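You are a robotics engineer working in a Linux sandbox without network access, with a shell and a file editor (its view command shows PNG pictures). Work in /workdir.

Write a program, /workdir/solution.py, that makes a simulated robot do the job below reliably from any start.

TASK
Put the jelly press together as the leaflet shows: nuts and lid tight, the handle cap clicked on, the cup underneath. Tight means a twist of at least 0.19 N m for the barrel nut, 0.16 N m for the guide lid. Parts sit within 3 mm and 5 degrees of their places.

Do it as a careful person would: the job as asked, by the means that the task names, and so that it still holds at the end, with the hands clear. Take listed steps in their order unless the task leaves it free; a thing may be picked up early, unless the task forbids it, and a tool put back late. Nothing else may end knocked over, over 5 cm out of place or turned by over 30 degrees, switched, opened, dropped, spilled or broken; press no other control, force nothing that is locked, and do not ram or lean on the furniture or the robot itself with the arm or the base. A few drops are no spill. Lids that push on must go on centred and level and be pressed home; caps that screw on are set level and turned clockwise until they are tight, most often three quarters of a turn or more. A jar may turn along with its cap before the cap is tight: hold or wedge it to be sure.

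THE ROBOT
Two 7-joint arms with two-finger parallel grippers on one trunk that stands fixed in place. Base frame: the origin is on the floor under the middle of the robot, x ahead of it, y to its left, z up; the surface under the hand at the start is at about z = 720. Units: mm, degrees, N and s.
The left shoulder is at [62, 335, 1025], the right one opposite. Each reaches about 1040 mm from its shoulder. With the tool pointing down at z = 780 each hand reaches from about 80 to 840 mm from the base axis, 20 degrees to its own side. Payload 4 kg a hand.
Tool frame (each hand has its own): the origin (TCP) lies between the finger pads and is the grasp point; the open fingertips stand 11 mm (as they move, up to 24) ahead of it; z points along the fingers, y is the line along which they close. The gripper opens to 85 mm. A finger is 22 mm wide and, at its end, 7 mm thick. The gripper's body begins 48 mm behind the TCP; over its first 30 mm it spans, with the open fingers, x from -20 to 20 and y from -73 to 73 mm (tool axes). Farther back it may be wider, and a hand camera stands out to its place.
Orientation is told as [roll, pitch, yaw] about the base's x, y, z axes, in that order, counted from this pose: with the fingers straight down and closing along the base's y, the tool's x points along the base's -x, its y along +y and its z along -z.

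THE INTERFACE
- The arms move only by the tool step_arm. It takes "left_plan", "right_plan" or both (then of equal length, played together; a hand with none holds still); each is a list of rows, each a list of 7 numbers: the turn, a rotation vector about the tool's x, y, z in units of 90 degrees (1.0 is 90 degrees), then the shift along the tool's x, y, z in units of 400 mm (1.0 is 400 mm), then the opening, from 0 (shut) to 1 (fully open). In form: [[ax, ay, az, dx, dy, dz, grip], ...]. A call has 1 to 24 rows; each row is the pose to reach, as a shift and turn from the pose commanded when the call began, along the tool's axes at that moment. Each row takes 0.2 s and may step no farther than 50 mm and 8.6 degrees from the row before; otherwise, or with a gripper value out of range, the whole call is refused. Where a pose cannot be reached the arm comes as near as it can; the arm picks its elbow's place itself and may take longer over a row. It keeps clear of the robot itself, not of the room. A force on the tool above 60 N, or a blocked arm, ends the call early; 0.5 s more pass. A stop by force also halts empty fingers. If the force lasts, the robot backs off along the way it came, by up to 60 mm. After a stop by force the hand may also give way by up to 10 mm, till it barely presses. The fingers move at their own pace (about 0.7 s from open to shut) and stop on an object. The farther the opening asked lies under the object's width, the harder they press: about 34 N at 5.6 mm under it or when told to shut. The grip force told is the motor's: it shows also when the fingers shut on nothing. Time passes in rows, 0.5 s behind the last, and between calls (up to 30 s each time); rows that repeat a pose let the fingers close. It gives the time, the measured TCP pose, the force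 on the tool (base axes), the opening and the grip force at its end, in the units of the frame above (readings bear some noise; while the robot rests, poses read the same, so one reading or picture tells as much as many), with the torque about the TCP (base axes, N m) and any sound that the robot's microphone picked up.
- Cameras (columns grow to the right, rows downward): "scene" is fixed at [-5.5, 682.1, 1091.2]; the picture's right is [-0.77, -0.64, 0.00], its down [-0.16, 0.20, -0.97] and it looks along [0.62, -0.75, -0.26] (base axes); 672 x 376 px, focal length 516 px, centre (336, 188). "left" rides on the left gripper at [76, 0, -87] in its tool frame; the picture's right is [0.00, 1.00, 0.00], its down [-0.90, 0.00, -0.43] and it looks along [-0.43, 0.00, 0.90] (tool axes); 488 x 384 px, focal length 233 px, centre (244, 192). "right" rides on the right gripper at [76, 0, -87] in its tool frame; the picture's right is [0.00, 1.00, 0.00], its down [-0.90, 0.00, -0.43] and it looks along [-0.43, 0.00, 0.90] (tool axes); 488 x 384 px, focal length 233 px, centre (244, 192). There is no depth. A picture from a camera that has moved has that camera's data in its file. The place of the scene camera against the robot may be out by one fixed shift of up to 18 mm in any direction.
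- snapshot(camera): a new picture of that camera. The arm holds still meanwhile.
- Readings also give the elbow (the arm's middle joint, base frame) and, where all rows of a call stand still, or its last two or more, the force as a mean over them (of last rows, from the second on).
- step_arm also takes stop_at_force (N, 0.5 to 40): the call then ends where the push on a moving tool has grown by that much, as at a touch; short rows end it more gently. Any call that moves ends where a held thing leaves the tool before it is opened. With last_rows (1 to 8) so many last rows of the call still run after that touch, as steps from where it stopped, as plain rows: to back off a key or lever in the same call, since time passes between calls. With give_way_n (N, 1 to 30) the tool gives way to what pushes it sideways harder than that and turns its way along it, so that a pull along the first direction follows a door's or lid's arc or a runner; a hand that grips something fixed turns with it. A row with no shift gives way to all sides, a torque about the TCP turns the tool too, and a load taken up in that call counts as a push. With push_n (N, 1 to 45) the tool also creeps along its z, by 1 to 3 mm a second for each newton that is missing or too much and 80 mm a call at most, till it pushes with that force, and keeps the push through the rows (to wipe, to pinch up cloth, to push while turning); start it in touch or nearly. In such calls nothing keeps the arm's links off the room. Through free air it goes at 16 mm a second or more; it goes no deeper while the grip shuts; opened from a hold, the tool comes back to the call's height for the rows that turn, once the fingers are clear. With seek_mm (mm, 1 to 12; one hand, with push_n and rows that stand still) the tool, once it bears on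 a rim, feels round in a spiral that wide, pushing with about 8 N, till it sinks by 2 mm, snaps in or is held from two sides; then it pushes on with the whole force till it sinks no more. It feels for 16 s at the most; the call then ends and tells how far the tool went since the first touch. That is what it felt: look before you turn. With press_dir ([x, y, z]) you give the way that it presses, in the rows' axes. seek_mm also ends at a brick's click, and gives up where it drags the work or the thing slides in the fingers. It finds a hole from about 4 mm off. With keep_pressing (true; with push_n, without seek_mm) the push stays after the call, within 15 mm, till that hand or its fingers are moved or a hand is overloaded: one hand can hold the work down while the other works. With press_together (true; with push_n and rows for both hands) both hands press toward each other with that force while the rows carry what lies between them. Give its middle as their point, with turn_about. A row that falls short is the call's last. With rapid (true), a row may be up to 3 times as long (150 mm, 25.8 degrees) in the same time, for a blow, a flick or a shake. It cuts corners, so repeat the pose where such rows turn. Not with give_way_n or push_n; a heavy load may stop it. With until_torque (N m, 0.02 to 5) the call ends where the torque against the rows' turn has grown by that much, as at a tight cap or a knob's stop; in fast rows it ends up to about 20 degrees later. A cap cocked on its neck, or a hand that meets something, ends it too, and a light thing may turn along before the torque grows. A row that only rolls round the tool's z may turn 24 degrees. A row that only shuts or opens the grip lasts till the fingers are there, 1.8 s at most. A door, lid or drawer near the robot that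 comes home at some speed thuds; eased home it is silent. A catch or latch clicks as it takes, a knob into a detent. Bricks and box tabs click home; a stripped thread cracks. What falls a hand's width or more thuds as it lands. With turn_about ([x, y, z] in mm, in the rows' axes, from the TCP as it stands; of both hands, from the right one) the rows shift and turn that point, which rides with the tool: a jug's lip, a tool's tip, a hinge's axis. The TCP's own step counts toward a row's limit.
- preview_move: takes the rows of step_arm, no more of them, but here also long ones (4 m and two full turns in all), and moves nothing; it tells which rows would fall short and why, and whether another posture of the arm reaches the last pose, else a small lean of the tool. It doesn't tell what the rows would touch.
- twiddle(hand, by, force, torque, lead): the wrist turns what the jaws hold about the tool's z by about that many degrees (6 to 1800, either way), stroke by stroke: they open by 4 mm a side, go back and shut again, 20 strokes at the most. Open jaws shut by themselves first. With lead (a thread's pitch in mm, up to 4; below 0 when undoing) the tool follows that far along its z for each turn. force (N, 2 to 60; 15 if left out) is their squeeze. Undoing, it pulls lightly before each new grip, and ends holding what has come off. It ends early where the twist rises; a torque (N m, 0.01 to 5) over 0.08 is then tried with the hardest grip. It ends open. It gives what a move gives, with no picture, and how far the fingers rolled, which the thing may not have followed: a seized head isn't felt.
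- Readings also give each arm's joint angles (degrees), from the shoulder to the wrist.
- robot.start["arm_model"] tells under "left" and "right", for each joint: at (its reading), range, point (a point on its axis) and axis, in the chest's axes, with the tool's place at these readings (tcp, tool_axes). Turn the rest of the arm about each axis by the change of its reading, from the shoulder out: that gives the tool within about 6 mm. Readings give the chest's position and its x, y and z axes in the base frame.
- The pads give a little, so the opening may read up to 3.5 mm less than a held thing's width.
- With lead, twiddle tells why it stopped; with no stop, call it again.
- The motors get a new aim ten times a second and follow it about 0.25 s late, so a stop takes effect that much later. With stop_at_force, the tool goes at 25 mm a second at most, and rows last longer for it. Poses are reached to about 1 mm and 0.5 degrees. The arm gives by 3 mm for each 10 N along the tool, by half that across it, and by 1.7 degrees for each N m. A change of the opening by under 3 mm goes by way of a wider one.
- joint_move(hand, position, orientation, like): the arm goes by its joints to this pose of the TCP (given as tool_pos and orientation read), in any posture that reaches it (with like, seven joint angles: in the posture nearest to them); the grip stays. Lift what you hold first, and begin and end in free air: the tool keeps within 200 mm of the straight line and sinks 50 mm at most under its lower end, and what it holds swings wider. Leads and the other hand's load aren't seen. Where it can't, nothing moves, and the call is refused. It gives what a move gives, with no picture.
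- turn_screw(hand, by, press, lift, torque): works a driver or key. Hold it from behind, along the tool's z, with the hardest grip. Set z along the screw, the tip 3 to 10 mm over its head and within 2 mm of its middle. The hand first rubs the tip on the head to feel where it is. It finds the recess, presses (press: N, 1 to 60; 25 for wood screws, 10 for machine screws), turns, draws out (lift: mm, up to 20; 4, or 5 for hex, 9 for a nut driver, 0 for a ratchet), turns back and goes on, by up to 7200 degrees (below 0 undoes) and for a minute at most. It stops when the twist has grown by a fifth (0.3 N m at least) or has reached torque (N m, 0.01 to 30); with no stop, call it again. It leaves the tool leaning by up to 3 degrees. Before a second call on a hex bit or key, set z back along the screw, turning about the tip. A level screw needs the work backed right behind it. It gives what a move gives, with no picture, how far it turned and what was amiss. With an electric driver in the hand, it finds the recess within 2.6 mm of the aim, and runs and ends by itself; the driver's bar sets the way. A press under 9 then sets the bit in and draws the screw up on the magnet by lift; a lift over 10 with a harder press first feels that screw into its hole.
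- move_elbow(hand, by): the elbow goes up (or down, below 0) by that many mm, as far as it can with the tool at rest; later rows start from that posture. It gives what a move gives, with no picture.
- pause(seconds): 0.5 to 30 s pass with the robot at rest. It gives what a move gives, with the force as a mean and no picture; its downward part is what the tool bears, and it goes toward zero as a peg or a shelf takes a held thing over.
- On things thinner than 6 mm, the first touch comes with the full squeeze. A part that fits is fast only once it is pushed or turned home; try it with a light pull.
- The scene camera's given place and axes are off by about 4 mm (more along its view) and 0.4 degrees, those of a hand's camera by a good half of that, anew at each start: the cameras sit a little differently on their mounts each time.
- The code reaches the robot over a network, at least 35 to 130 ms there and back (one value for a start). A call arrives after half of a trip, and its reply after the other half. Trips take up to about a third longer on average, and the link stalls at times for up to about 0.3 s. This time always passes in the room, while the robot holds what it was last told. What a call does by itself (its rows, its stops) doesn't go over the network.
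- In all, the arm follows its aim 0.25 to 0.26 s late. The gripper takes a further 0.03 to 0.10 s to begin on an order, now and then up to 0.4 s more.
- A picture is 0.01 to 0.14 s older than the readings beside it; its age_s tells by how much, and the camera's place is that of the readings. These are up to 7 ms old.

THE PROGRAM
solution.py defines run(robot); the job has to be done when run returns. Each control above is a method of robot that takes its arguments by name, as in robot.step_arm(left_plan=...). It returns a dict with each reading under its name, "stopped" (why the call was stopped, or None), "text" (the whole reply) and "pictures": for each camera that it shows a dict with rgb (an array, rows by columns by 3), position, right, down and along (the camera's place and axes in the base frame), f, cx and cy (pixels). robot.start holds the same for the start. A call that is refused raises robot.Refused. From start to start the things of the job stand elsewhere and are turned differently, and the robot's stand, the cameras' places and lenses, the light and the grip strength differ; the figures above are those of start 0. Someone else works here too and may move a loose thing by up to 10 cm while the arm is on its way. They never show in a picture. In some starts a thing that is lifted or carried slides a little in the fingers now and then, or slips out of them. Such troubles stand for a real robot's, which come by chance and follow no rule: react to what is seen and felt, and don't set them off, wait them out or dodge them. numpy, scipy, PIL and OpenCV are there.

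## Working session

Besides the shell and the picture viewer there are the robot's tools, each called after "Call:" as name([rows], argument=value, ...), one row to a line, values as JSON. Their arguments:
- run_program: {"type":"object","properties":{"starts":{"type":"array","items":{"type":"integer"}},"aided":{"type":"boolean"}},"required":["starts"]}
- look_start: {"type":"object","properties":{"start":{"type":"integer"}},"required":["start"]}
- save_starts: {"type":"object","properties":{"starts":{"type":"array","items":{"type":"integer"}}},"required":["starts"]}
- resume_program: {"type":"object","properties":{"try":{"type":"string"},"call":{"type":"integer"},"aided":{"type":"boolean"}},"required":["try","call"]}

Start 0 reads:
time: 0.0
left_tool_pos: [488.8, 366.6, 1011.0]
left_orientation: [0.0, 0.0, 0.0]
left_wrist_force: [-0.1, -0.5, 0.2]
left_wrist_torque: [0.03, -0.01, -0.03]
left_gripper_width: 85.6
left_grasp_force: 0.0
left_joint angles: [23.0, 20.8, 39.5, 91.7, -13.7, 72.4, -161.2]
left_elbow: [201.8, 277.2, 1414.8]
right_tool_pos: [442.5, -125.2, 1090.5]
right_orientation: [0.0, 0.0, 0.0]
right_wrist_force: [0.7, -0.2, 0.5]
right_wrist_torque: [0.01, 0.01, 0.01]
right_gripper_width: 85.1
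right_grasp_force: 0.0
right_joint angles: [7.9, 19.1, -29.3, 77.6, 9.3, 85.6, 143.4]
right_elbow: [196.5, -316.4, 1422.6]
chest position: [0.1, -0.1, 1024.8]
chest axes: [[1.0, 0.0, 0.0], [0.0, 1.0, 0.0], [0.0, 0.0, 1.0]]
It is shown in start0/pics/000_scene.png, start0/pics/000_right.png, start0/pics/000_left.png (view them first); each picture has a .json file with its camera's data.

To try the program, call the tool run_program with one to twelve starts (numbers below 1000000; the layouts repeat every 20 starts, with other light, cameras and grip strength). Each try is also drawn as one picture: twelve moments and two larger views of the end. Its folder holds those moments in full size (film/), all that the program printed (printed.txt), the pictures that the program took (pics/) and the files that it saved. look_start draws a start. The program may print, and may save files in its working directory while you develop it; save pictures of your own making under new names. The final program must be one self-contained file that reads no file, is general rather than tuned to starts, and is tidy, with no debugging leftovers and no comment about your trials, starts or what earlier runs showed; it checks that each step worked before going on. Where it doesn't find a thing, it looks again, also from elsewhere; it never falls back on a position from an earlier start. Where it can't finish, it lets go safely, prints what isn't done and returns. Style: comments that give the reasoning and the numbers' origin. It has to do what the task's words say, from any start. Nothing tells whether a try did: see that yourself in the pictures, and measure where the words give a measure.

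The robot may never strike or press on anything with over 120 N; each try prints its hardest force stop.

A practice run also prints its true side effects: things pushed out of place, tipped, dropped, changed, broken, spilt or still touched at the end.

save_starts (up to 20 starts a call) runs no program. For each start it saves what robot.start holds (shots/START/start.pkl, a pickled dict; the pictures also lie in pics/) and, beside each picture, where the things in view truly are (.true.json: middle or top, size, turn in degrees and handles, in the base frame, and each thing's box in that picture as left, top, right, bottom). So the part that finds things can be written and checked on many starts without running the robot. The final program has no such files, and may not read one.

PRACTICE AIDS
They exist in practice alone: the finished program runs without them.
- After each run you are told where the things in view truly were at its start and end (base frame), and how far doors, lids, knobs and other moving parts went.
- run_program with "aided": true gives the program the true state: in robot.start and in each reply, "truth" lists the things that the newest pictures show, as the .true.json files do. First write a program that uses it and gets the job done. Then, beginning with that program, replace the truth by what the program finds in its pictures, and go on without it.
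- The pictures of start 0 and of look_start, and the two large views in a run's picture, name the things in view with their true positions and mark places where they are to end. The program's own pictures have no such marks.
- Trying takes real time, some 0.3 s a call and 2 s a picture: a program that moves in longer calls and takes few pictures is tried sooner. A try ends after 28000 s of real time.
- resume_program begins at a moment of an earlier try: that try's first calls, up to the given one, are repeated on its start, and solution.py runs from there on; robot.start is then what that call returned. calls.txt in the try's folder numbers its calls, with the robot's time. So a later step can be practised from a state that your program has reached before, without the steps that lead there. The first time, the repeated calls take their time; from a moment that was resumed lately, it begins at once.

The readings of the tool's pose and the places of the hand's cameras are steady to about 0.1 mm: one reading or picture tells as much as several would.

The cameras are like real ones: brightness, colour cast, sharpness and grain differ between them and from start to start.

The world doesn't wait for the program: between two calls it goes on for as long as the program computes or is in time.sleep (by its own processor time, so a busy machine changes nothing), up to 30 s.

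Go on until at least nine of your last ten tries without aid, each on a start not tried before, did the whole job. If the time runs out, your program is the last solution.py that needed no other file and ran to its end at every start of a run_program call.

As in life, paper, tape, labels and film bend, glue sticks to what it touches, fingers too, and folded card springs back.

```bash
cd /workdir; ls -laR . | head -50; nproc; free -g; python3 -c "import numpy, scipy, cv2, PIL; print(numpy.__version__, scipy.__version__, cv2.__version__, PIL.__version__)"; python3 --version
```

```text
.:
total 16
drwxr-xr-x  4 agent agent 4096 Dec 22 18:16 .
drwxr-xr-x 22 root  root  4096 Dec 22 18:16 ..
drwxr-xr-x  2 agent agent 4096 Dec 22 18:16 pics
drwxr-xr-x  3 agent agent 4096 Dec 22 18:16 start0

./pics:
total 8
drwxr-xr-x 2 agent agent 4096 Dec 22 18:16 .
drwxr-xr-x 4 agent agent 4096 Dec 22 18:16 ..

./start0:
total 12
drwxr-xr-x 3 agent agent 4096 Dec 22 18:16 .
drwxr-xr-x 4 agent agent 4096 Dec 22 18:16 ..
drwxr-xr-x 2 agent agent 4096 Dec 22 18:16 pics

./start0/pics:
total 932
drwxr-xr-x 2 agent agent   4096 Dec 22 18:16 .
drwxr-xr-x 3 agent agent   4096 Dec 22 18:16 ..
-rw-r--r-- 1 agent agent    191 Jan  1  1970 000_left.json
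-rw-r--r-- 1 agent agent 281897 Jan  1  1970 000_left.png
-rw-r--r-- 1 agent agent    195 Jan  1  1970 000_right.json
-rw-r--r-- 1 agent agent 272441 Jan  1  1970 000_right.png
-rw-r--r-- 1 agent agent    196 Jan  1  1970 000_scene.json
-rw-r--r-- 1 agent agent 373729 Jan  1  1970 000_scene.png
2
               total        used        free      shared  buff/cache   available
Mem:               3           0           3           0           0           3
Swap:              0           0           0
2.3.5 1.16.1 4.12.0 12.3.0
Python 3.13.15
```

View /workdir/start0/pics/000_scene.png

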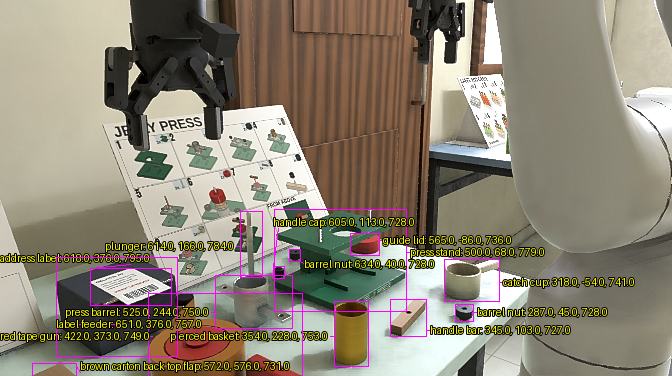

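View /workdir/start0/pics/000_right.png

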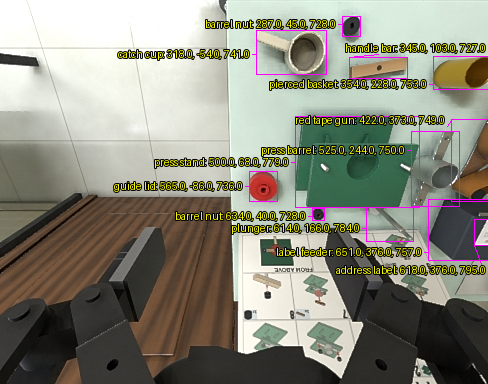

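View /workdir/start0/pics/000_left.png

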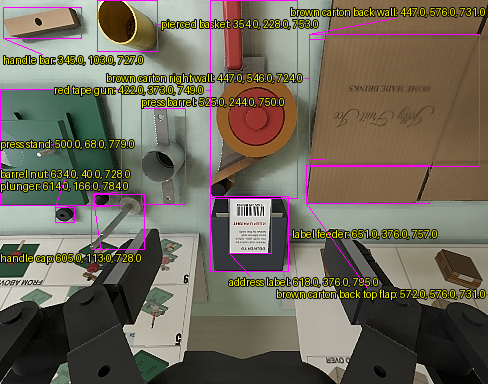

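Call:
save_starts(starts=[0,1,2,3,4,5,6,7,8,9,10,11,12,13,14,15,16,17,18,19])

```text
shots/0: start.pkl, pics/000_scene.true.json, pics/000_right.true.json, pics/000_left.true.json
shots/1: start.pkl, pics/000_scene.true.json, pics/000_right.true.json, pics/000_left.true.json
shots/2: start.pkl, pics/000_scene.true.json, pics/000_right.true.json, pics/000_left.true.json
shots/3: start.pkl, pics/000_scene.true.json, pics/000_right.true.json, pics/000_left.true.json
shots/4: start.pkl, pics/000_scene.true.json, pics/000_right.true.json, pics/000_left.true.json
shots/5: start.pkl, pics/000_scene.true.json, pics/000_right.true.json, pics/000_left.true.json
shots/6: start.pkl, pics/000_scene.true.json, pics/000_right.true.json, pics/000_left.true.json
shots/7: start.pkl, pics/000_scene.true.json, pics/000_right.true.json, pics/000_left.true.json
shots/8: start.pkl, pics/000_scene.true.json, pics/000_right.true.json, pics/000_left.true.json
shots/9: start.pkl, pics/000_scene.true.json, pics/000_right.true.json, pics/000_left.true.json
shots/10: start.pkl, pics/000_scene.true.json, pics/000_right.true.json, pics/000_left.true.json
shots/11: start.pkl, pics/000_scene.true.json, pics/000_right.true.json, pics/000_left.true.json
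shots/12: start.pkl, pics/000_scene.true.json, pics/000_right.true.json, pics/000_left.true.json
shots/13: start.pkl, pics/000_scene.true.json, pics/000_right.true.json, pics/000_left.true.json
shots/14: start.pkl, pics/000_scene.true.json, pics/000_right.true.json, pics/000_left.true.json
shots/15: start.pkl, pics/000_scene.true.json, pics/000_right.true.json, pics/000_left.true.json
shots/16: start.pkl, pics/000_scene.true.json, pics/000_right.true.json, pics/000_left.true.json
shots/17: start.pkl, pics/000_scene.true.json, pics/000_right.true.json, pics/000_left.true.json
shots/18: start.pkl, pics/000_scene.true.json, pics/000_right.true.json, pics/000_left.true.json
shots/19: start.pkl, pics/000_scene.true.json, pics/000_right.true.json, pics/000_left.true.json
```

```bash
cd /workdir; cat start0/pics/*.json; ls shots shots/0 shots/0/*
```

```text
{"position": [413.8, 366.4, 1098.5], "right": [0.0, 1.0, -0.0002], "down": [0.9025, 0.0001, 0.4306], "along": [0.4306, -0.0001, -0.9025], "f": 232.6, "cx": 244.0, "cy": 192.0, "age_s": 0.041}{"position": [366.8, -126.0, 1177.8], "right": [0.0001, 1.0, -0.0004], "down": [0.9026, 0.0001, 0.4303], "along": [0.4303, -0.0004, -0.9026], "f": 232.6, "cx": 244.0, "cy": 192.0, "age_s": 0.042}{"position": [-5.5, 682.1, 1091.2], "right": [-0.7711, -0.6367, 0.0], "down": [-0.1633, 0.1978, -0.9666], "along": [0.6154, -0.7453, -0.2565], "f": 516.5, "cx": 336.0, "cy": 188.0, "age_s": 0.078}shots/0/start.pkl

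shots:
0
1
10
11
12
13
14
15
16
17
18
19
2
3
4
5
6
7
8
9

shots/0:
pics
start.pkl

shots/0/pics:
000_left.json
000_left.png
000_left.true.json
000_right.json
000_right.png
000_right.true.json
000_scene.json
000_scene.png
000_scene.true.json
```

```bash
cd /workdir; cat shots/0/pics/000_scene.true.json; echo; cat shots/0/pics/000_right.true.json; echo; python3 -c "
import pickle
d=pickle.load(open('shots/0/start.pkl','rb'))
for k,v in d.items():
    if k=='pictures':
        for c,p in v.items():
            print(c,{a:(b if a!='rgb' else b.shape) for a,b in p.items()})
    else: print(k,v)
"
```

```text
{"time_s": 0.0, "things": [{"name": "press stand", "centre": [500.0, 68.0, 779.0], "size": [170.0, 150.0, 119.0], "yaw": -90.0, "tilt": 0, "foot_top_z": [720.0, 839.0], "box": [274, 209, 406, 311]}, {"name": "catch cup", "centre": [318.0, -54.0, 741.0], "size": [57.0, 110.0, 42.0], "yaw": -17.0, "tilt": 0, "foot_top_z": [720.0, 762.0], "box": [444, 259, 499, 301]}, {"name": "press barrel", "centre": [525.0, 244.0, 750.0], "size": [154.0, 49.0, 60.0], "yaw": -3.0, "tilt": 0, "foot_top_z": [720.0, 780.0], "box": [215, 275, 292, 328]}, {"name": "pierced basket", "centre": [354.0, 228.0, 753.0], "size": [43.0, 42.0, 67.0], "yaw": -80.0, "tilt": 0, "foot_top_z": [720.0, 787.0], "box": [334, 301, 368, 366]}, {"name": "plunger", "centre": [614.0, 166.0, 784.0], "size": [37.0, 36.0, 129.0], "yaw": 71.0, "tilt": 0, "foot_top_z": [720.0, 849.0], "box": [240, 211, 262, 277]}, {"name": "handle bar", "centre": [345.0, 103.0, 727.0], "size": [90.0, 18.0, 14.0], "yaw": -81.0, "tilt": 0, "foot_top_z": [720.0, 734.0], "box": [390, 299, 426, 336]}, {"name": "barrel nut", "centre": [634.0, 40.0, 728.0], "size": [25.0, 24.0, 16.0], "yaw": -12.0, "tilt": 0, "foot_top_z": [720.0, 736.0], "box":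 [289, 249, 300, 261]}, {"name": "barrel nut", "centre": [287.0, 45.0, 728.0], "size": [25.0, 24.0, 16.0], "yaw": -151.0, "tilt": 0, "foot_top_z": [720.0, 736.0], "box": [455, 304, 473, 321]}, {"name": "guide lid", "centre": [565.0, -86.0, 736.0], "size": [58.0, 57.0, 32.0], "yaw": 63.0, "tilt": 0, "foot_top_z": [720.0, 752.0], "box": [350, 233, 379, 255]}, {"name": "handle cap", "centre": [605.0, 113.0, 728.0], "size": [20.0, 20.0, 16.0], "yaw": 19.0, "tilt": 0, "foot_top_z": [720.0, 735.0], "box": [273, 266, 284, 278]}, {"name": "address label", "centre": [618.0, 376.0, 795.0], "size": [62.0, 100.0, 0.0], "yaw": -90.0, "tilt": 0, "foot_top_z": [794.0, 796.0], "box": [90, 268, 171, 305]}, {"name": "red tape gun", "centre": [422.0, 373.0, 749.0], "size": [307.0, 125.0, 58.0], "yaw": 2.0, "tilt": 0, "foot_top_z": [720.0, 778.0], "handles": [[329.0, 352.0, 749.0]], "box": [148, 293, 302, 376]}, {"name": "label feeder", "centre": [651.0, 376.0, 757.0], "size": [120.0, 118.0, 75.0], "yaw": -90.0, "tilt": 0, "foot_top_z": [720.0, 795.0], "box": [56, 257, 177, 356]}, {"name": "brown carton right wall", "centre": [447.0, 546.0, 724.0], "moves": "turns", "axis": [-1.0, 0.0, 0.0], "pivot": [447.0, 616.0, 723.0], "now": 2.0, "shut_open": [90.0, 0.0]}, {"name": "brown carton back wall", "centre": [447.0, 576.0, 731.0], "moves": "turns", "axis": [-1.0, 0.0, 0.0], "pivot": [447.0, 476.0, 729.0], "now": 178.0, "shut_open": [90.0, 0.0]}, {"name": "brown carton back top flap", "centre": [572.0, 576.0, 731.0], "handles": [[600.0, 576.0, 731.0]], "moves": "turns", "axis": [0.0, 1.0, 0.0], "pivot": [537.0, 576.0, 731.0], "now": 0.0, "shut_open": [90.0, 0.0], "box": [32, 363, 76, 376]}]}
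{"time_s": 0.0, "things": [{"name": "press stand", "centre": [500.0, 68.0, 779.0], "size": [170.0, 150.0, 119.0], "yaw": -90.0, "tilt": 0, "foot_top_z": [720.0, 839.0], "box": [295, 116, 419, 207]}, {"name": "catch cup", "centre": [318.0, -54.0, 741.0], "size": [57.0, 110.0, 42.0], "yaw": -17.0, "tilt": 0, "foot_top_z": [720.0, 762.0], "box": [256, 30, 326, 74]}, {"name": "press barrel", "centre": [525.0, 244.0, 750.0], "size": [154.0, 49.0, 60.0], "yaw": -3.0, "tilt": 0, "foot_top_z": [720.0, 780.0], "box": [411, 131, 459, 206]}, {"name": "pierced basket", "centre": [354.0, 228.0, 753.0], "size": [43.0, 42.0, 67.0], "yaw": -80.0, "tilt": 0, "foot_top_z": [720.0, 787.0], "box": [433, 56, 488, 89]}, {"name": "plunger", "centre": [614.0, 166.0, 784.0], "size": [37.0, 36.0, 129.0], "yaw": 71.0, "tilt": 0, "foot_top_z": [720.0, 849.0], "box": [366, 207, 413, 241]}, {"name": "handle bar", "centre": [345.0, 103.0, 727.0], "size": [90.0, 18.0, 14.0], "yaw": -81.0, "tilt": 0, "foot_top_z": [720.0, 734.0], "box": [349, 57, 407, 78]}, {"name": "barrel nut", "centre": [634.0, 40.0, 728.0], "size": [25.0, 24.0, 16.0], "yaw": -12.0, "tilt": 0, "foot_top_z": [720.0, 736.0], "box": [312, 208, 324, 220]}, {"name": "barrel nut", "centre": [287.0, 45.0, 728.0], "size": [25.0, 24.0, 16.0], "yaw": -151.0, "tilt": 0, "foot_top_z": [720.0, 736.0], "box": [342, 16, 360, 36]}, {"name": "guide lid", "centre": [565.0, -86.0, 736.0], "size": [58.0, 57.0, 32.0], "yaw": 63.0, "tilt": 0, "foot_top_z": [720.0, 752.0], "box": [249, 171, 277, 201]}, {"name": "handle cap", "centre": [605.0, 113.0, 728.0], "size": [20.0, 20.0, 16.0], "yaw": 19.0, "tilt": 0, "foot_top_z": [720.0, 735.0]}, {"name": "address label", "centre": [618.0, 376.0, 795.0], "size": [62.0, 100.0, 0.0], "yaw": -90.0, "tilt": 0, "foot_top_z":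 [794.0, 796.0], "box": [474, 219, 488, 245]}, {"name": "red tape gun", "centre": [422.0, 373.0, 749.0], "size": [307.0, 125.0, 58.0], "yaw": 2.0, "tilt": 0, "foot_top_z": [720.0, 778.0], "handles": [[329.0, 352.0, 749.0]], "box": [451, 119, 488, 201]}, {"name": "label feeder", "centre": [651.0, 376.0, 757.0], "size": [120.0, 118.0, 75.0], "yaw": -90.0, "tilt": 0, "foot_top_z": [720.0, 795.0], "box": [428, 199, 488, 260]}, {"name": "brown carton right wall", "centre": [447.0, 546.0, 724.0], "moves": "turns", "axis": [-1.0, 0.0, 0.0], "pivot": [447.0, 616.0, 723.0], "now": 2.0, "shut_open": [90.0, 0.0]}, {"name": "brown carton back wall", "centre": [447.0, 576.0, 731.0], "moves": "turns", "axis": [-1.0, 0.0, 0.0], "pivot": [447.0, 476.0, 729.0], "now": 178.0, "shut_open": [90.0, 0.0]}, {"name": "brown carton back top flap", "centre": [572.0, 576.0, 731.0], "handles": [[600.0, 576.0, 731.0]], "moves": "turns", "axis": [0.0, 1.0, 0.0], "pivot": [537.0, 576.0, 731.0], "now": 0.0, "shut_open": [90.0, 0.0]}]}
stopped None
text time: 0.0
left_tool_pos: [488.8, 366.6, 1011.0]
left_orientation: [0.0, 0.0, 0.0]
left_wrist_force: [-0.1, -0.5, 0.2]
left_wrist_torque: [0.03, -0.01, -0.03]
left_gripper_width: 85.6
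left_grasp_force: 0.0
left_joint angles: [23.0, 20.8, 39.5, 91.7, -13.7, 72.4, -161.2]
left_elbow: [201.8, 277.2, 1414.8]
right_tool_pos: [442.5, -125.2, 1090.5]
right_orientation: [0.0, 0.0, 0.0]
right_wrist_force: [0.7, -0.2, 0.5]
right_wrist_torque: [0.01, 0.01, 0.01]
right_gripper_width: 85.1
right_grasp_force: 0.0
right_joint angles: [7.9, 19.1, -29.3, 77.6, 9.3, 85.6, 143.4]
right_elbow: [196.5, -316.4, 1422.6]
chest position: [0.1, -0.1, 1024.8]
chest axes: [[1.0, 0.0, 0.0], [0.0, 1.0, 0.0], [0.0, 0.0, 1.0]]
time 0.0
left_tool_pos [488.8, 366.6, 1011.0]
left_orientation [0.0, 0.0, 0.0]
left_wrist_force [-0.1, -0.5, 0.2]
left_wrist_torque [0.03, -0.01, -0.03]
left_gripper_width 85.6
left_grasp_force 0.0
left_joint angles [23.0, 20.8, 39.5, 91.7, -13.7, 72.4, -161.2]
left_elbow [201.8, 277.2, 1414.8]
right_tool_pos [442.5, -125.2, 1090.5]
right_orientation [0.0, 0.0, 0.0]
right_wrist_force [0.7, -0.2, 0.5]
right_wrist_torque [0.01, 0.01, 0.01]
right_gripper_width 85.1
right_grasp_force 0.0
right_joint angles [7.9, 19.1, -29.3, 77.6, 9.3, 85.6, 143.4]
right_elbow [196.5, -316.4, 1422.6]
chest position [0.1, -0.1, 1024.8]
chest axes [[1.0, 0.0, 0.0], [0.0, 1.0, 0.0], [0.0, 0.0, 1.0]]
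scene {'position': array([  -5.5,  682.1, 1091.2]), 'right': array([-0.7711, -0.6367,  0.    ]), 'down': array([-0.1633,  0.1978, -0.9666]), 'along': array([ 0.6154, -0.7453, -0.2565]), 'f': 516.5, 'cx': 336.0, 'cy': 188.0, 'age_s': 0.078, 'rgb': (376, 672, 3)}
right {'position': array([ 366.8, -126. , 1177.8]), 'right': array([ 1.e-04,  1.e+00, -4.e-04]), 'down': array([9.026e-01, 1.000e-04, 4.303e-01]), 'along': array([ 4.303e-01, -4.000e-04, -9.026e-01]), 'f': 232.6, 'cx': 244.0, 'cy': 192.0, 'age_s': 0.042, 'rgb': (384, 488, 3)}
left {'position': array([ 413.8,  366.4, 1098.5]), 'right': array([ 0.e+00,  1.e+00, -2.e-04]), 'down': array([9.025e-01, 1.000e-04, 4.306e-01]), 'along': array([ 4.306e-01, -1.000e-04, -9.025e-01]), 'f': 232.6, 'cx': 244.0, 'cy': 192.0, 'age_s': 0.041, 'rgb': (384, 488, 3)}
arm_model {'left': {'at': [23.05, 20.76, 39.51, 91.74, -13.68, 72.42, -161.21], 'range': [[-175.0, 175.0], [-126.0, 126.0], [-175.0, 175.0], [2.0, 145.0], [-175.0, 175.0], [-117.0, 117.0], [-175.0, 175.0]], 'point': [[60.0, 330.0, -128.4], [62.1, 334.9, 0.0], [133.2, 311.6, 196.7], [203.4, 276.4, 392.0], [393.1, 334.4, 327.7], [488.7, 366.8, 295.7], [488.9, 366.6, 128.2]], 'axis': [[0.0, 0.0, -1.0], [0.3915, 0.9202, 0.0], [0.3262, -0.1388, 0.9351], [-0.2454, 0.9428, 0.2255], [0.9026, 0.3071, -0.3018], [-0.3221, 0.9467, 0.0], [0.0003, 0.0001, -1.0]], 'slides': [False, False, False, False, False, False, False], 'tcp': [488.9, 366.6, -13.8], 'tool_axes': [[-1.0, 0.0001, -0.0003], [0.0001, 1.0, 0.0001], [0.0003, 0.0001, -1.0]]}, 'right': {'at': [7.89, 19.14, -29.34, 77.65, 9.27, 85.57, 143.41], 'range': [[-175.0, 175.0], [-126.0, 126.0], [-175.0, 175.0], [2.0, 145.0], [-175.0, 175.0], [-117.0, 117.0], [-175.0, 175.0]], 'point': [[60.0, -330.0, -128.4], [60.7, -335.3, 0.0], [129.9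, -332.2, 198.8], [194.5, -317.6, 398.5], [357.7, -188.7, 383.5], [442.5, -125.6, 375.3], [442.4, -125.4, 207.9]], 'axis': [[0.0, 0.0, 1.0], [-0.1373, 0.9905, 0.0], [-0.3247, -0.045, -0.9447], [-0.5782, 0.8, 0.1606], [-0.8007, -0.5941, 0.0771], [-0.5959, 0.8031, 0.0001], [-0.0001, -0.0002, 1.0]], 'slides': [False, False, False, False, False, False, False], 'tcp': [442.4, -125.4, 65.8], 'tool_axes': [[-1.0, 0.0002, -0.0001], [0.0002, 1.0, 0.0002], [0.0001, 0.0002, -1.0]]}}
```

View /workdir/shots/0/pics/000_scene.png

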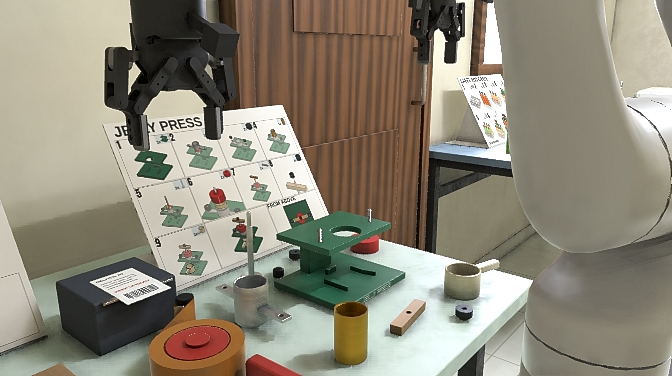

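```bash
cd /workdir; mkdir -p tools view; cat > tools/layouts.py <<'EOF'
import json,pickle,glob
import numpy as np
for s in range(20):
    d=pickle.load(open(f'shots/{s}/start.pkl','rb'))
    things={}
    for c in ['scene','left','right']:
        for t in json.load(open(f'shots/{s}/pics/000_{c}.true.json'))['things']:
            things[(t['name'],tuple(t['centre']))]=t
    print('---',s,d['left_tool_pos'],d['left_orientation'],d['right_tool_pos'],d['right_orientation'],d['chest position'],d['pictures']['scene']['position'],d['pictures']['scene']['f'],d['pictures']['left']['f'],d['pictures']['right']['f'])
    for (n,c),t in things.items():
        if 'size' in t: print('   %-16s'%n,c,t['size'],t['yaw'],t['tilt'],t['foot_top_z'])
EOF
python3 tools/layouts.py | head -150
```

```text
--- 0 [488.8, 366.6, 1011.0] [0.0, 0.0, 0.0] [442.5, -125.2, 1090.5] [0.0, 0.0, 0.0] [0.1, -0.1, 1024.8] [  -5.5  682.1 1091.2] 516.5 232.6 232.6
   press stand      (500.0, 68.0, 779.0) [170.0, 150.0, 119.0] -90.0 0 [720.0, 839.0]
   catch cup        (318.0, -54.0, 741.0) [57.0, 110.0, 42.0] -17.0 0 [720.0, 762.0]
   press barrel     (525.0, 244.0, 750.0) [154.0, 49.0, 60.0] -3.0 0 [720.0, 780.0]
   pierced basket   (354.0, 228.0, 753.0) [43.0, 42.0, 67.0] -80.0 0 [720.0, 787.0]
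   plunger          (614.0, 166.0, 784.0) [37.0, 36.0, 129.0] 71.0 0 [720.0, 849.0]
   handle bar       (345.0, 103.0, 727.0) [90.0, 18.0, 14.0] -81.0 0 [720.0, 734.0]
   barrel nut       (634.0, 40.0, 728.0) [25.0, 24.0, 16.0] -12.0 0 [720.0, 736.0]
   barrel nut       (287.0, 45.0, 728.0) [25.0, 24.0, 16.0] -151.0 0 [720.0, 736.0]
   guide lid        (565.0, -86.0, 736.0) [58.0, 57.0, 32.0] 63.0 0 [720.0, 752.0]
   handle cap       (605.0, 113.0, 728.0) [20.0, 20.0, 16.0] 19.0 0 [720.0, 735.0]
   address label    (618.0, 376.0, 795.0) [62.0, 100.0, 0.0] -90.0 0 [794.0, 796.0]
   red tape gun     (422.0, 373.0, 749.0) [307.0, 125.0, 58.0] 2.0 0 [720.0, 778.0]
   label feeder     (651.0, 376.0, 757.0) [120.0, 118.0, 75.0] -90.0 0 [720.0, 795.0]
--- 1 [492.4, 230.6, 1011.2] [0.0, -0.1, 0.0] [509.2, -190.0, 1018.0] [0.0, 0.0, 0.0] [-0.1, 0.0, 1024.8] [ 540.4  837.7 1161.2] 516.5 232.6 232.6
   press stand      (578.0, 13.0, 779.0) [170.0, 150.0, 119.0] -135.0 0 [720.0, 839.0]
   catch cup        (419.0, -51.0, 741.0) [57.0, 110.0, 42.0] 130.0 0 [720.0, 762.0]
   press barrel     (728.0, 92.0, 750.0) [154.0, 49.0, 60.0] -57.0 0 [720.0, 780.0]
   pierced basket   (543.0, 153.0, 753.0) [43.0, 42.0, 67.0] -101.0 0 [720.0, 787.0]
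   plunger          (594.0, -163.0, 784.0) [37.0, 36.0, 129.0] 75.0 0 [720.0, 849.0]
   handle bar       (488.0, 215.0, 727.0) [90.0, 18.0, 14.0] -145.0 0 [720.0, 734.0]
   barrel nut       (602.0, 234.0, 728.0) [25.0, 24.0, 16.0] -164.0 0 [720.0, 736.0]
   barrel nut       (402.0, 87.0, 728.0) [25.0, 24.0, 16.0] -84.0 0 [720.0, 736.0]
   guide lid        (508.0, -150.0, 736.0) [58.0, 57.0, 32.0] 42.0 0 [720.0, 752.0]
   handle cap       (351.0, 44.0, 728.0) [20.0, 20.0, 16.0] 104.0 0 [720.0, 735.0]
   leaflet          (775.0, -170.0, 853.0) [420.0, 193.0, 265.0] -135.0 0 [720.0, 985.0]
   red tape gun     (739.0, 284.0, 749.0) [307.0, 125.0, 58.0] -43.0 0 [720.0, 778.0]
--- 2 [506.8, 195.9, 1049.8] [0.0, 0.0, 0.1] [441.3, -129.1, 1081.5] [0.0, 0.0, 0.0] [0.1, 0.1, 1024.8] [ 187.6 -637.6 1039.4] 516.5 232.6 232.6
   press stand      (498.0, 74.0, 779.0) [170.0, 150.0, 119.0] -89.0 0 [720.0, 839.0]
   catch cup        (339.0, -88.0, 741.0) [57.0, 110.0, 42.0] 26.0 0 [720.0, 762.0]
   press barrel     (541.0, 232.0, 750.0) [154.0, 49.0, 60.0] -21.0 0 [720.0, 780.0]
   pierced basket   (318.0, 258.0, 753.0) [43.0, 42.0, 67.0] 74.0 0 [720.0, 787.0]
   plunger          (453.0, -137.0, 784.0) [37.0, 36.0, 129.0] 152.0 0 [720.0, 849.0]
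   handle bar       (302.0, 128.0, 727.0) [90.0, 18.0, 14.0] -11.0 0 [720.0, 734.0]
   barrel nut       (477.0, -62.0, 728.0) [25.0, 24.0, 16.0] 126.0 0 [720.0, 736.0]
   barrel nut       (328.0, 59.0, 728.0) [25.0, 24.0, 16.0] -113.0 0 [720.0, 736.0]
   guide lid        (576.0, -77.0, 736.0) [58.0, 57.0, 32.0] -104.0 0 [720.0, 752.0]
   handle cap       (607.0, 114.0, 728.0) [20.0, 20.0, 16.0] 149.0 0 [720.0, 735.0]
   address label    (618.0, 376.0, 795.0) [62.0, 100.0, 0.0] -90.0 0 [794.0, 796.0]
   red tape gun     (421.0, 373.0, 749.0) [307.0, 125.0, 58.0] 2.0 0 [720.0, 778.0]
   leaflet          (747.0, 74.0, 853.0) [420.0, 193.0, 265.0] -91.0 0 [720.0, 985.0]
   label feeder     (651.0, 376.0, 757.0) [120.0, 118.0, 75.0] -90.0 0 [720.0, 795.0]
--- 3 [504.6, 201.4, 1003.3] [0.0, 0.0, 0.0] [418.5, -190.8, 1074.2] [0.1, -0.1, 0.0] [0.2, 0.0, 1024.9] [ 216.4  734.5 1212.9] 516.5 232.6 232.6
   press stand      (568.0, 15.0, 779.0) [170.0, 150.0, 119.0] 94.0 0 [720.0, 839.0]
   catch cup        (411.0, -147.0, 741.0) [57.0, 110.0, 42.0] 78.0 0 [720.0, 762.0]
   press barrel     (547.0, 200.0, 750.0) [154.0, 49.0, 60.0] -5.0 0 [720.0, 780.0]
   pierced basket   (366.0, 208.0, 753.0) [43.0, 42.0, 67.0] -120.0 0 [720.0, 787.0]
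   plunger          (531.0, -146.0, 784.0) [37.0, 36.0, 129.0] -110.0 0 [720.0, 849.0]
   handle bar       (372.0, 44.0, 727.0) [90.0, 18.0, 14.0] -88.0 0 [720.0, 734.0]
   barrel nut       (420.0, -13.0, 728.0) [25.0, 24.0, 16.0] -126.0 0 [720.0, 736.0]
   barrel nut       (445.0, 119.0, 728.0) [25.0, 24.0, 16.0] -100.0 0 [720.0, 736.0]
   guide lid        (698.0, -171.0, 736.0) [58.0, 57.0, 32.0] -80.0 0 [720.0, 752.0]
   handle cap       (362.0, -54.0, 728.0) [20.0, 20.0, 16.0] -137.0 0 [720.0, 735.0]
   red tape gun     (471.0, 323.0, 749.0) [307.0, 125.0, 58.0] 2.0 0 [720.0, 778.0]
   address label    (668.0, 326.0, 795.0) [62.0, 100.0, 0.0] -90.0 0 [794.0, 796.0]
   label feeder     (701.0, 326.0, 757.0) [120.0, 118.0, 75.0] -90.0 0 [720.0, 795.0]
--- 4 [425.9, 173.6, 1084.5] [0.0, 0.0, 0.0] [422.7, -180.4, 1086.4] [0.0, 0.0, 0.0] [0.3, 0.1, 1024.8] [ 138.3 -713.  1205.5] 516.5 232.6 232.6
   press stand      (450.0, 18.0, 779.0) [170.0, 150.0, 119.0] -90.0 0 [720.0, 839.0]
   catch cup        (282.0, -120.0, 741.0) [57.0, 110.0, 42.0] 91.0 0 [720.0, 762.0]
   press barrel     (489.0, 183.0, 750.0) [154.0, 49.0, 60.0] 177.0 0 [720.0, 780.0]
   pierced basket   (278.0, 202.0, 753.0) [43.0, 42.0, 67.0] 161.0 0 [720.0, 787.0]
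   plunger          (449.0, -110.0, 784.0) [37.0, 36.0, 129.0] -29.0 0 [720.0, 849.0]
   handle bar       (289.0, 99.0, 727.0) [90.0, 18.0, 14.0] -53.0 0 [720.0, 734.0]
   barrel nut       (257.0, 14.0, 728.0) [25.0, 24.0, 16.0] 165.0 0 [720.0, 736.0]
   barrel nut       (302.0, 18.0, 728.0) [25.0, 24.0, 16.0] -75.0 0 [720.0, 736.0]
   guide lid        (579.0, -114.0, 736.0) [58.0, 57.0, 32.0] 0.0 0 [720.0, 752.0]
   handle cap       (205.0, 31.0, 728.0) [20.0, 20.0, 16.0] 53.0 0 [720.0, 735.0]
   address label    (568.0, 326.0, 795.0) [62.0, 100.0, 0.0] -90.0 0 [794.0, 796.0]
   red tape gun     (372.0, 323.0, 749.0) [307.0, 125.0, 58.0] 2.0 0 [720.0, 778.0]
   label feeder     (601.0, 326.0, 757.0) [120.0, 118.0, 75.0] -90.0 0 [720.0, 795.0]
   leaflet          (733.0, 27.0, 853.0) [420.0, 193.0, 265.0] -89.0 0 [720.0, 985.0]
--- 5 [394.0, 238.1, 1099.5] [0.0, -0.1, 0.1] [448.9, -99.6, 1077.7] [0.0, 0.0, 0.0] [-0.1, -0.2, 1024.9] [ 233.6 -670.1 1160.4] 516.5 232.6 232.6
   press stand      (544.0, 57.0, 779.0) [170.0, 150.0, 119.0] 179.0 0 [720.0, 839.0]
   catch cup        (314.0, -35.0, 741.0) [57.0, 110.0, 42.0] -4.0 0 [720.0, 762.0]
   press barrel     (575.0, 223.0, 750.0) [154.0, 49.0, 60.0] -27.0 0 [720.0, 780.0]
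   pierced basket   (378.0, 113.0, 753.0) [43.0, 42.0, 67.0] 146.0 0 [720.0, 787.0]
   plunger          (404.0, -54.0, 784.0) [37.0, 36.0, 129.0] 56.0 0 [720.0, 849.0]
   handle bar       (284.0, 91.0, 727.0) [90.0, 18.0, 14.0] -94.0 0 [720.0, 734.0]
   barrel nut       (355.0, 202.0, 728.0) [25.0, 24.0, 16.0] 45.0 0 [720.0, 736.0]
   barrel nut       (437.0, -120.0, 728.0) [25.0, 24.0, 16.0] -57.0 0 [720.0, 736.0]
   guide lid        (588.0, -83.0, 736.0) [58.0, 57.0, 32.0] 35.0 0 [720.0, 752.0]
   handle cap       (308.0, 229.0, 728.0) [20.0, 20.0, 16.0] -38.0 0 [720.0, 735.0]
   red tape gun     (422.0, 373.0, 749.0) [307.0, 125.0, 58.0] 2.0 0 [720.0, 778.0]
   address label    (618.0, 376.0, 795.0) [62.0, 100.0, 0.0] -90.0 0 [794.0, 796.0]
--- 6 [413.8, 200.3, 1096.5] [0.0, 0.0, 0.0] [476.9, -261.2, 1081.5] [0.0, -0.1, 0.0] [0.1, 0.0, 1024.7] [ 154.  -733.  1120.3] 516.5 232.6 232.6
   press stand      (539.0, 11.0, 779.0) [170.0, 150.0, 119.0] -97.0 0 [720.0, 839.0]
   catch cup        (360.0, -147.0, 741.0) [57.0, 110.0, 42.0] -94.0 0 [720.0, 762.0]
   press barrel     (548.0, 176.0, 750.0) [154.0, 49.0, 60.0] -19.0 0 [720.0, 780.0]
   pierced basket   (345.0, 26.0, 753.0) [43.0, 42.0, 67.0] -166.0 0 [720.0, 787.0]
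   plunger          (473.0, -158.0, 784.0) [37.0, 36.0, 129.0] -12.0 0 [720.0, 849.0]
   handle bar       (351.0, 193.0, 727.0) [90.0, 18.0, 14.0] -125.0 0 [720.0, 734.0]
   barrel nut       (387.0, 98.0, 728.0) [25.0, 24.0, 16.0] -39.0 0 [720.0, 736.0]
   barrel nut       (314.0, 94.0, 728.0) [25.0, 24.0, 16.0] 88.0 0 [720.0, 736.0]
   guide lid        (554.0, -142.0, 736.0) [58.0, 57.0, 32.0] -65.0 0 [720.0, 752.0]
   handle cap       (269.0, 167.0, 728.0) [20.0, 20.0, 16.0] -164.0 0 [720.0, 735.0]
   red tape gun     (421.0, 323.0, 749.0) [307.0, 125.0, 58.0] 2.0 0 [720.0, 778.0]
   address label    (618.0, 326.0, 795.0) [62.0, 100.0, 0.0] -90.0 0 [794.0, 796.0]
   label feeder     (651.0, 326.0, 757.0) [120.0, 118.0, 75.0] -90.0 0 [720.0, 795.0]
--- 7 [501.8, 208.4, 996.5] [0.0, 0.0, 0.0] [432.8, -155.3, 1096.5] [0.1, -0.1, 0.0] [0.1, -0.0, 1024.8] [ -47.  -938.4 1339. ] 516.5 232.6 232.6
   press stand      (500.0, 18.0, 779.0) [170.0, 150.0, 119.0] -90.0 0 [720.0, 839.0]
   catch cup        (330.0, -124.0, 741.0) [57.0, 110.0, 42.0] 126.0 0 [720.0, 762.0]
   press barrel     (534.0, 182.0, 750.0) [154.0, 49.0, 60.0] 154.0 0 [720.0, 780.0]
   pierced basket   (334.0, 170.0, 753.0) [43.0, 42.0, 67.0] -30.0 0 [720.0, 787.0]
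   plunger          (494.0, -154.0, 784.0) [37.0, 36.0, 129.0] 76.0 0 [720.0, 849.0]
   handle bar       (351.0, -7.0, 727.0) [90.0, 18.0, 14.0] 25.0 0 [720.0, 734.0]
   barrel nut       (360.0, 79.0, 728.0) [25.0, 24.0, 16.0] -25.0 0 [720.0, 736.0]
   barrel nut       (419.0, 185.0, 728.0) [25.0, 24.0, 16.0] 60.0 0 [720.0, 736.0]
   guide lid        (576.0, -155.0, 736.0) [58.0, 57.0, 32.0] 85.0 0 [720.0, 752.0]
   handle cap       (420.0, -172.0, 728.0) [20.0, 20.0, 16.0] -33.0 0 [720.0, 735.0]
   address label    (618.0, 326.0, 795.0) [62.0, 100.0, 0.0] -90.0 0 [794.0, 796.0]
   red tape gun     (421.0, 323.0, 749.0) [307.0, 125.0, 58.0] 2.0 0 [720.0, 778.0]
   label feeder     (651.0, 326.0, 757.0) [120.0, 118.0, 75.0] -90.0 0 [720.0, 795.0]
   leaflet          (738.0, 31.0, 853.0) [420.0, 193.0, 265.0] -93.0 0 [720.0, 985.0]
--- 8 [419.3, 188.8, 1071.7] [0.0, 0.0, 0.0] [527.1, -132.4, 988.8] [0.0, 0.0, 0.0] [0.1, -0.1, 1024.6] [ 204.7 -698.5 1166.1] 516.5 232.6 232.6
   press stand      (450.0, 68.0, 779.0) [170.0, 150.0, 119.0] -90.0 0 [720.0, 839.0]
   catch cup        (296.0, -53.0, 741.0) [57.0, 110.0, 42.0] 153.0 0 [720.0, 762.0]
   press barrel     (514.0, 214.0, 750.0) [154.0, 49.0, 60.0] 6.0 0 [720.0, 780.0]
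   pierced basket   (353.0, 238.0, 753.0) [43.0, 42.0, 67.0] -129.0 0 [720.0, 787.0]
   plunger          (384.0, -107.0, 784.0) [37.0, 36.0, 129.0] -11.0 0 [720.0, 849.0]
   handle bar       (218.0, -26.0, 727.0) [90.0, 18.0, 14.0] -92.0 0 [720.0, 734.0]
   barrel nut       (259.0, 152.0, 728.0) [25.0, 24.0, 16.0] -61.0 0 [720.0, 736.0]
   barrel nut       (566.0, -39.0, 728.0) [25.0, 24.0, 16.0] 127.0 0 [720.0, 736.0]
   guide lid        (489.0, -87.0, 736.0) [58.0, 57.0, 32.0] -162.0 0 [720.0, 752.0]
   handle cap       (329.0, 81.0, 728.0) [20.0, 20.0, 16.0] 101.0 0 [720.0, 735.0]
   leaflet          (719.0, 81.0, 853.0) [420.0, 193.0, 265.0] -92.0 0 [720.0, 985.0]
   address label    (568.0, 376.0, 795.0) [62.0, 100.0, 0.0] -90.0 0 [794.0, 796.0]
   red tape gun     (372.0, 373.0, 749.0) [307.0, 125.0, 58.0] 2.0 0 [720.0, 778.0]
   label feeder     (601.0, 376.0, 757.0) [120.0, 118.0, 75.0] -90.0 0 [720.0, 795.0]
--- 9 [451.3, 303.3, 1049.3] [0.0, -0.1, 0.1] [451.7, -84.9, 1042.2] [0.0, 0.0, 0.0] [0.1, 0.1, 1024.8] [  89.4 -526.1 1084.6] 492.6 232.6 232.6
   press stand      (504.0, 135.0, 779.0) [170.0, 150.0, 119.0] -79.0 0 [720.0, 839.0]
   catch cup        (334.0, -18.0, 741.0) [57.0, 110.0, 42.0] -128.0 0 [720.0, 762.0]
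   press barrel     (474.0, 290.0, 750.0) [154.0, 49.0, 60.0] 0.0 0 [720.0, 780.0]
   pierced basket   (316.0, 317.0, 753.0) [43.0, 42.0, 67.0] -85.0 0 [720.0, 787.0]
   plunger          (436.0, -23.0, 784.0) [37.0, 36.0, 129.0] 164.0 0 [720.0, 849.0]
   handle bar       (361.0, 106.0, 727.0) [90.0, 18.0, 14.0] -76.0 0 [720.0, 734.0]
   barrel nut       (630.0, 103.0, 728.0) [25.0, 24.0, 16.0] 0.0 0 [720.0, 736.0]
   barrel nut       (320.0, 242.0, 728.0) [25.0, 24.0, 16.0] 155.0 0 [720.0, 736.0]
   guide lid        (573.0, -34.0, 736.0) [58.0, 57.0, 32.0] -69.0 0 [720.0, 752.0]
   handle cap       (361.0, 190.0, 728.0) [20.0, 20.0, 16.0] 127.0 0 [720.0, 735.0]
   red tape gun     (421.0, 423.0, 749.0) [307.0, 125.0, 58.0] 2.0 0 [720.0, 778.0]
   address label    (618.0, 426.0, 795.0) [62.0, 100.0, 0.0] -90.0 0 [794.0, 796.0]
   label feeder     (651.0, 426.0, 757.0) [120.0, 118.0, 75.0] -90.0 0 [720.0, 795.0]
   leaflet          (769.0, 128.0, 853.0) [420.0, 193.0, 265.0] -90.0 0 [720.0, 985.0]
--- 10 [438.0, 140.2, 1068.3] [-0.1, 0.0, 0.1] [454.3, -298.3, 1041.4] [0.0, 0.0, 0.0] [-0.0, 0.1, 1024.7] [  -31.9 -1000.5  1328.4] 516.5 232.6 232.6
   press stand      (561.0, -25.0, 779.0) [170.0, 150.0, 119.0] -93.0 0 [720.0, 839.0]
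   catch cup        (358.0, -179.0, 741.0) [57.0, 110.0, 42.0] 154.0 0 [720.0, 762.0]
   press barrel     (548.0, 135.0, 750.0) [154.0, 49.0, 60.0] 5.0 0 [720.0, 780.0]
   pierced basket   (407.0, 88.0, 753.0) [43.0, 42.0, 67.0] -110.0 0 [720.0, 787.0]
   plunger          (450.0, -219.0, 784.0) [37.0, 36.0, 129.0] -37.0 0 [720.0, 849.0]
   handle bar       (343.0, -52.0, 727.0) [90.0, 18.0, 14.0] -87.0 0 [720.0, 734.0]Traceback (most recent call last):
  File "/workdir/tools/layouts.py", line 11, in <module>
    if 'size' in t: print('   %-16s'%n,c,t['size'],t['yaw'],t['tilt'],t['foot_top_z'])
                    ~~~~~^^^^^^^^^^^^^^^^^^^^^^^^^^^^^^^^^^^^^^^^^^^^^^^^^^^^^^^^^^^^^
BrokenPipeError: [Errno 32] Broken pipe
```

```bash
cd /workdir; python3 -c "
from PIL import Image
for k in range(0,20,10):
    W=Image.new('RGB',(672*2,376*5))
    for i in range(10):
        W.paste(Image.open(f'shots/{k+i}/pics/000_scene.png'),((i%2)*672,(i//2)*376))
    W.save(f'view/scenes{k}.png')
"
```

```text
(no output)
```

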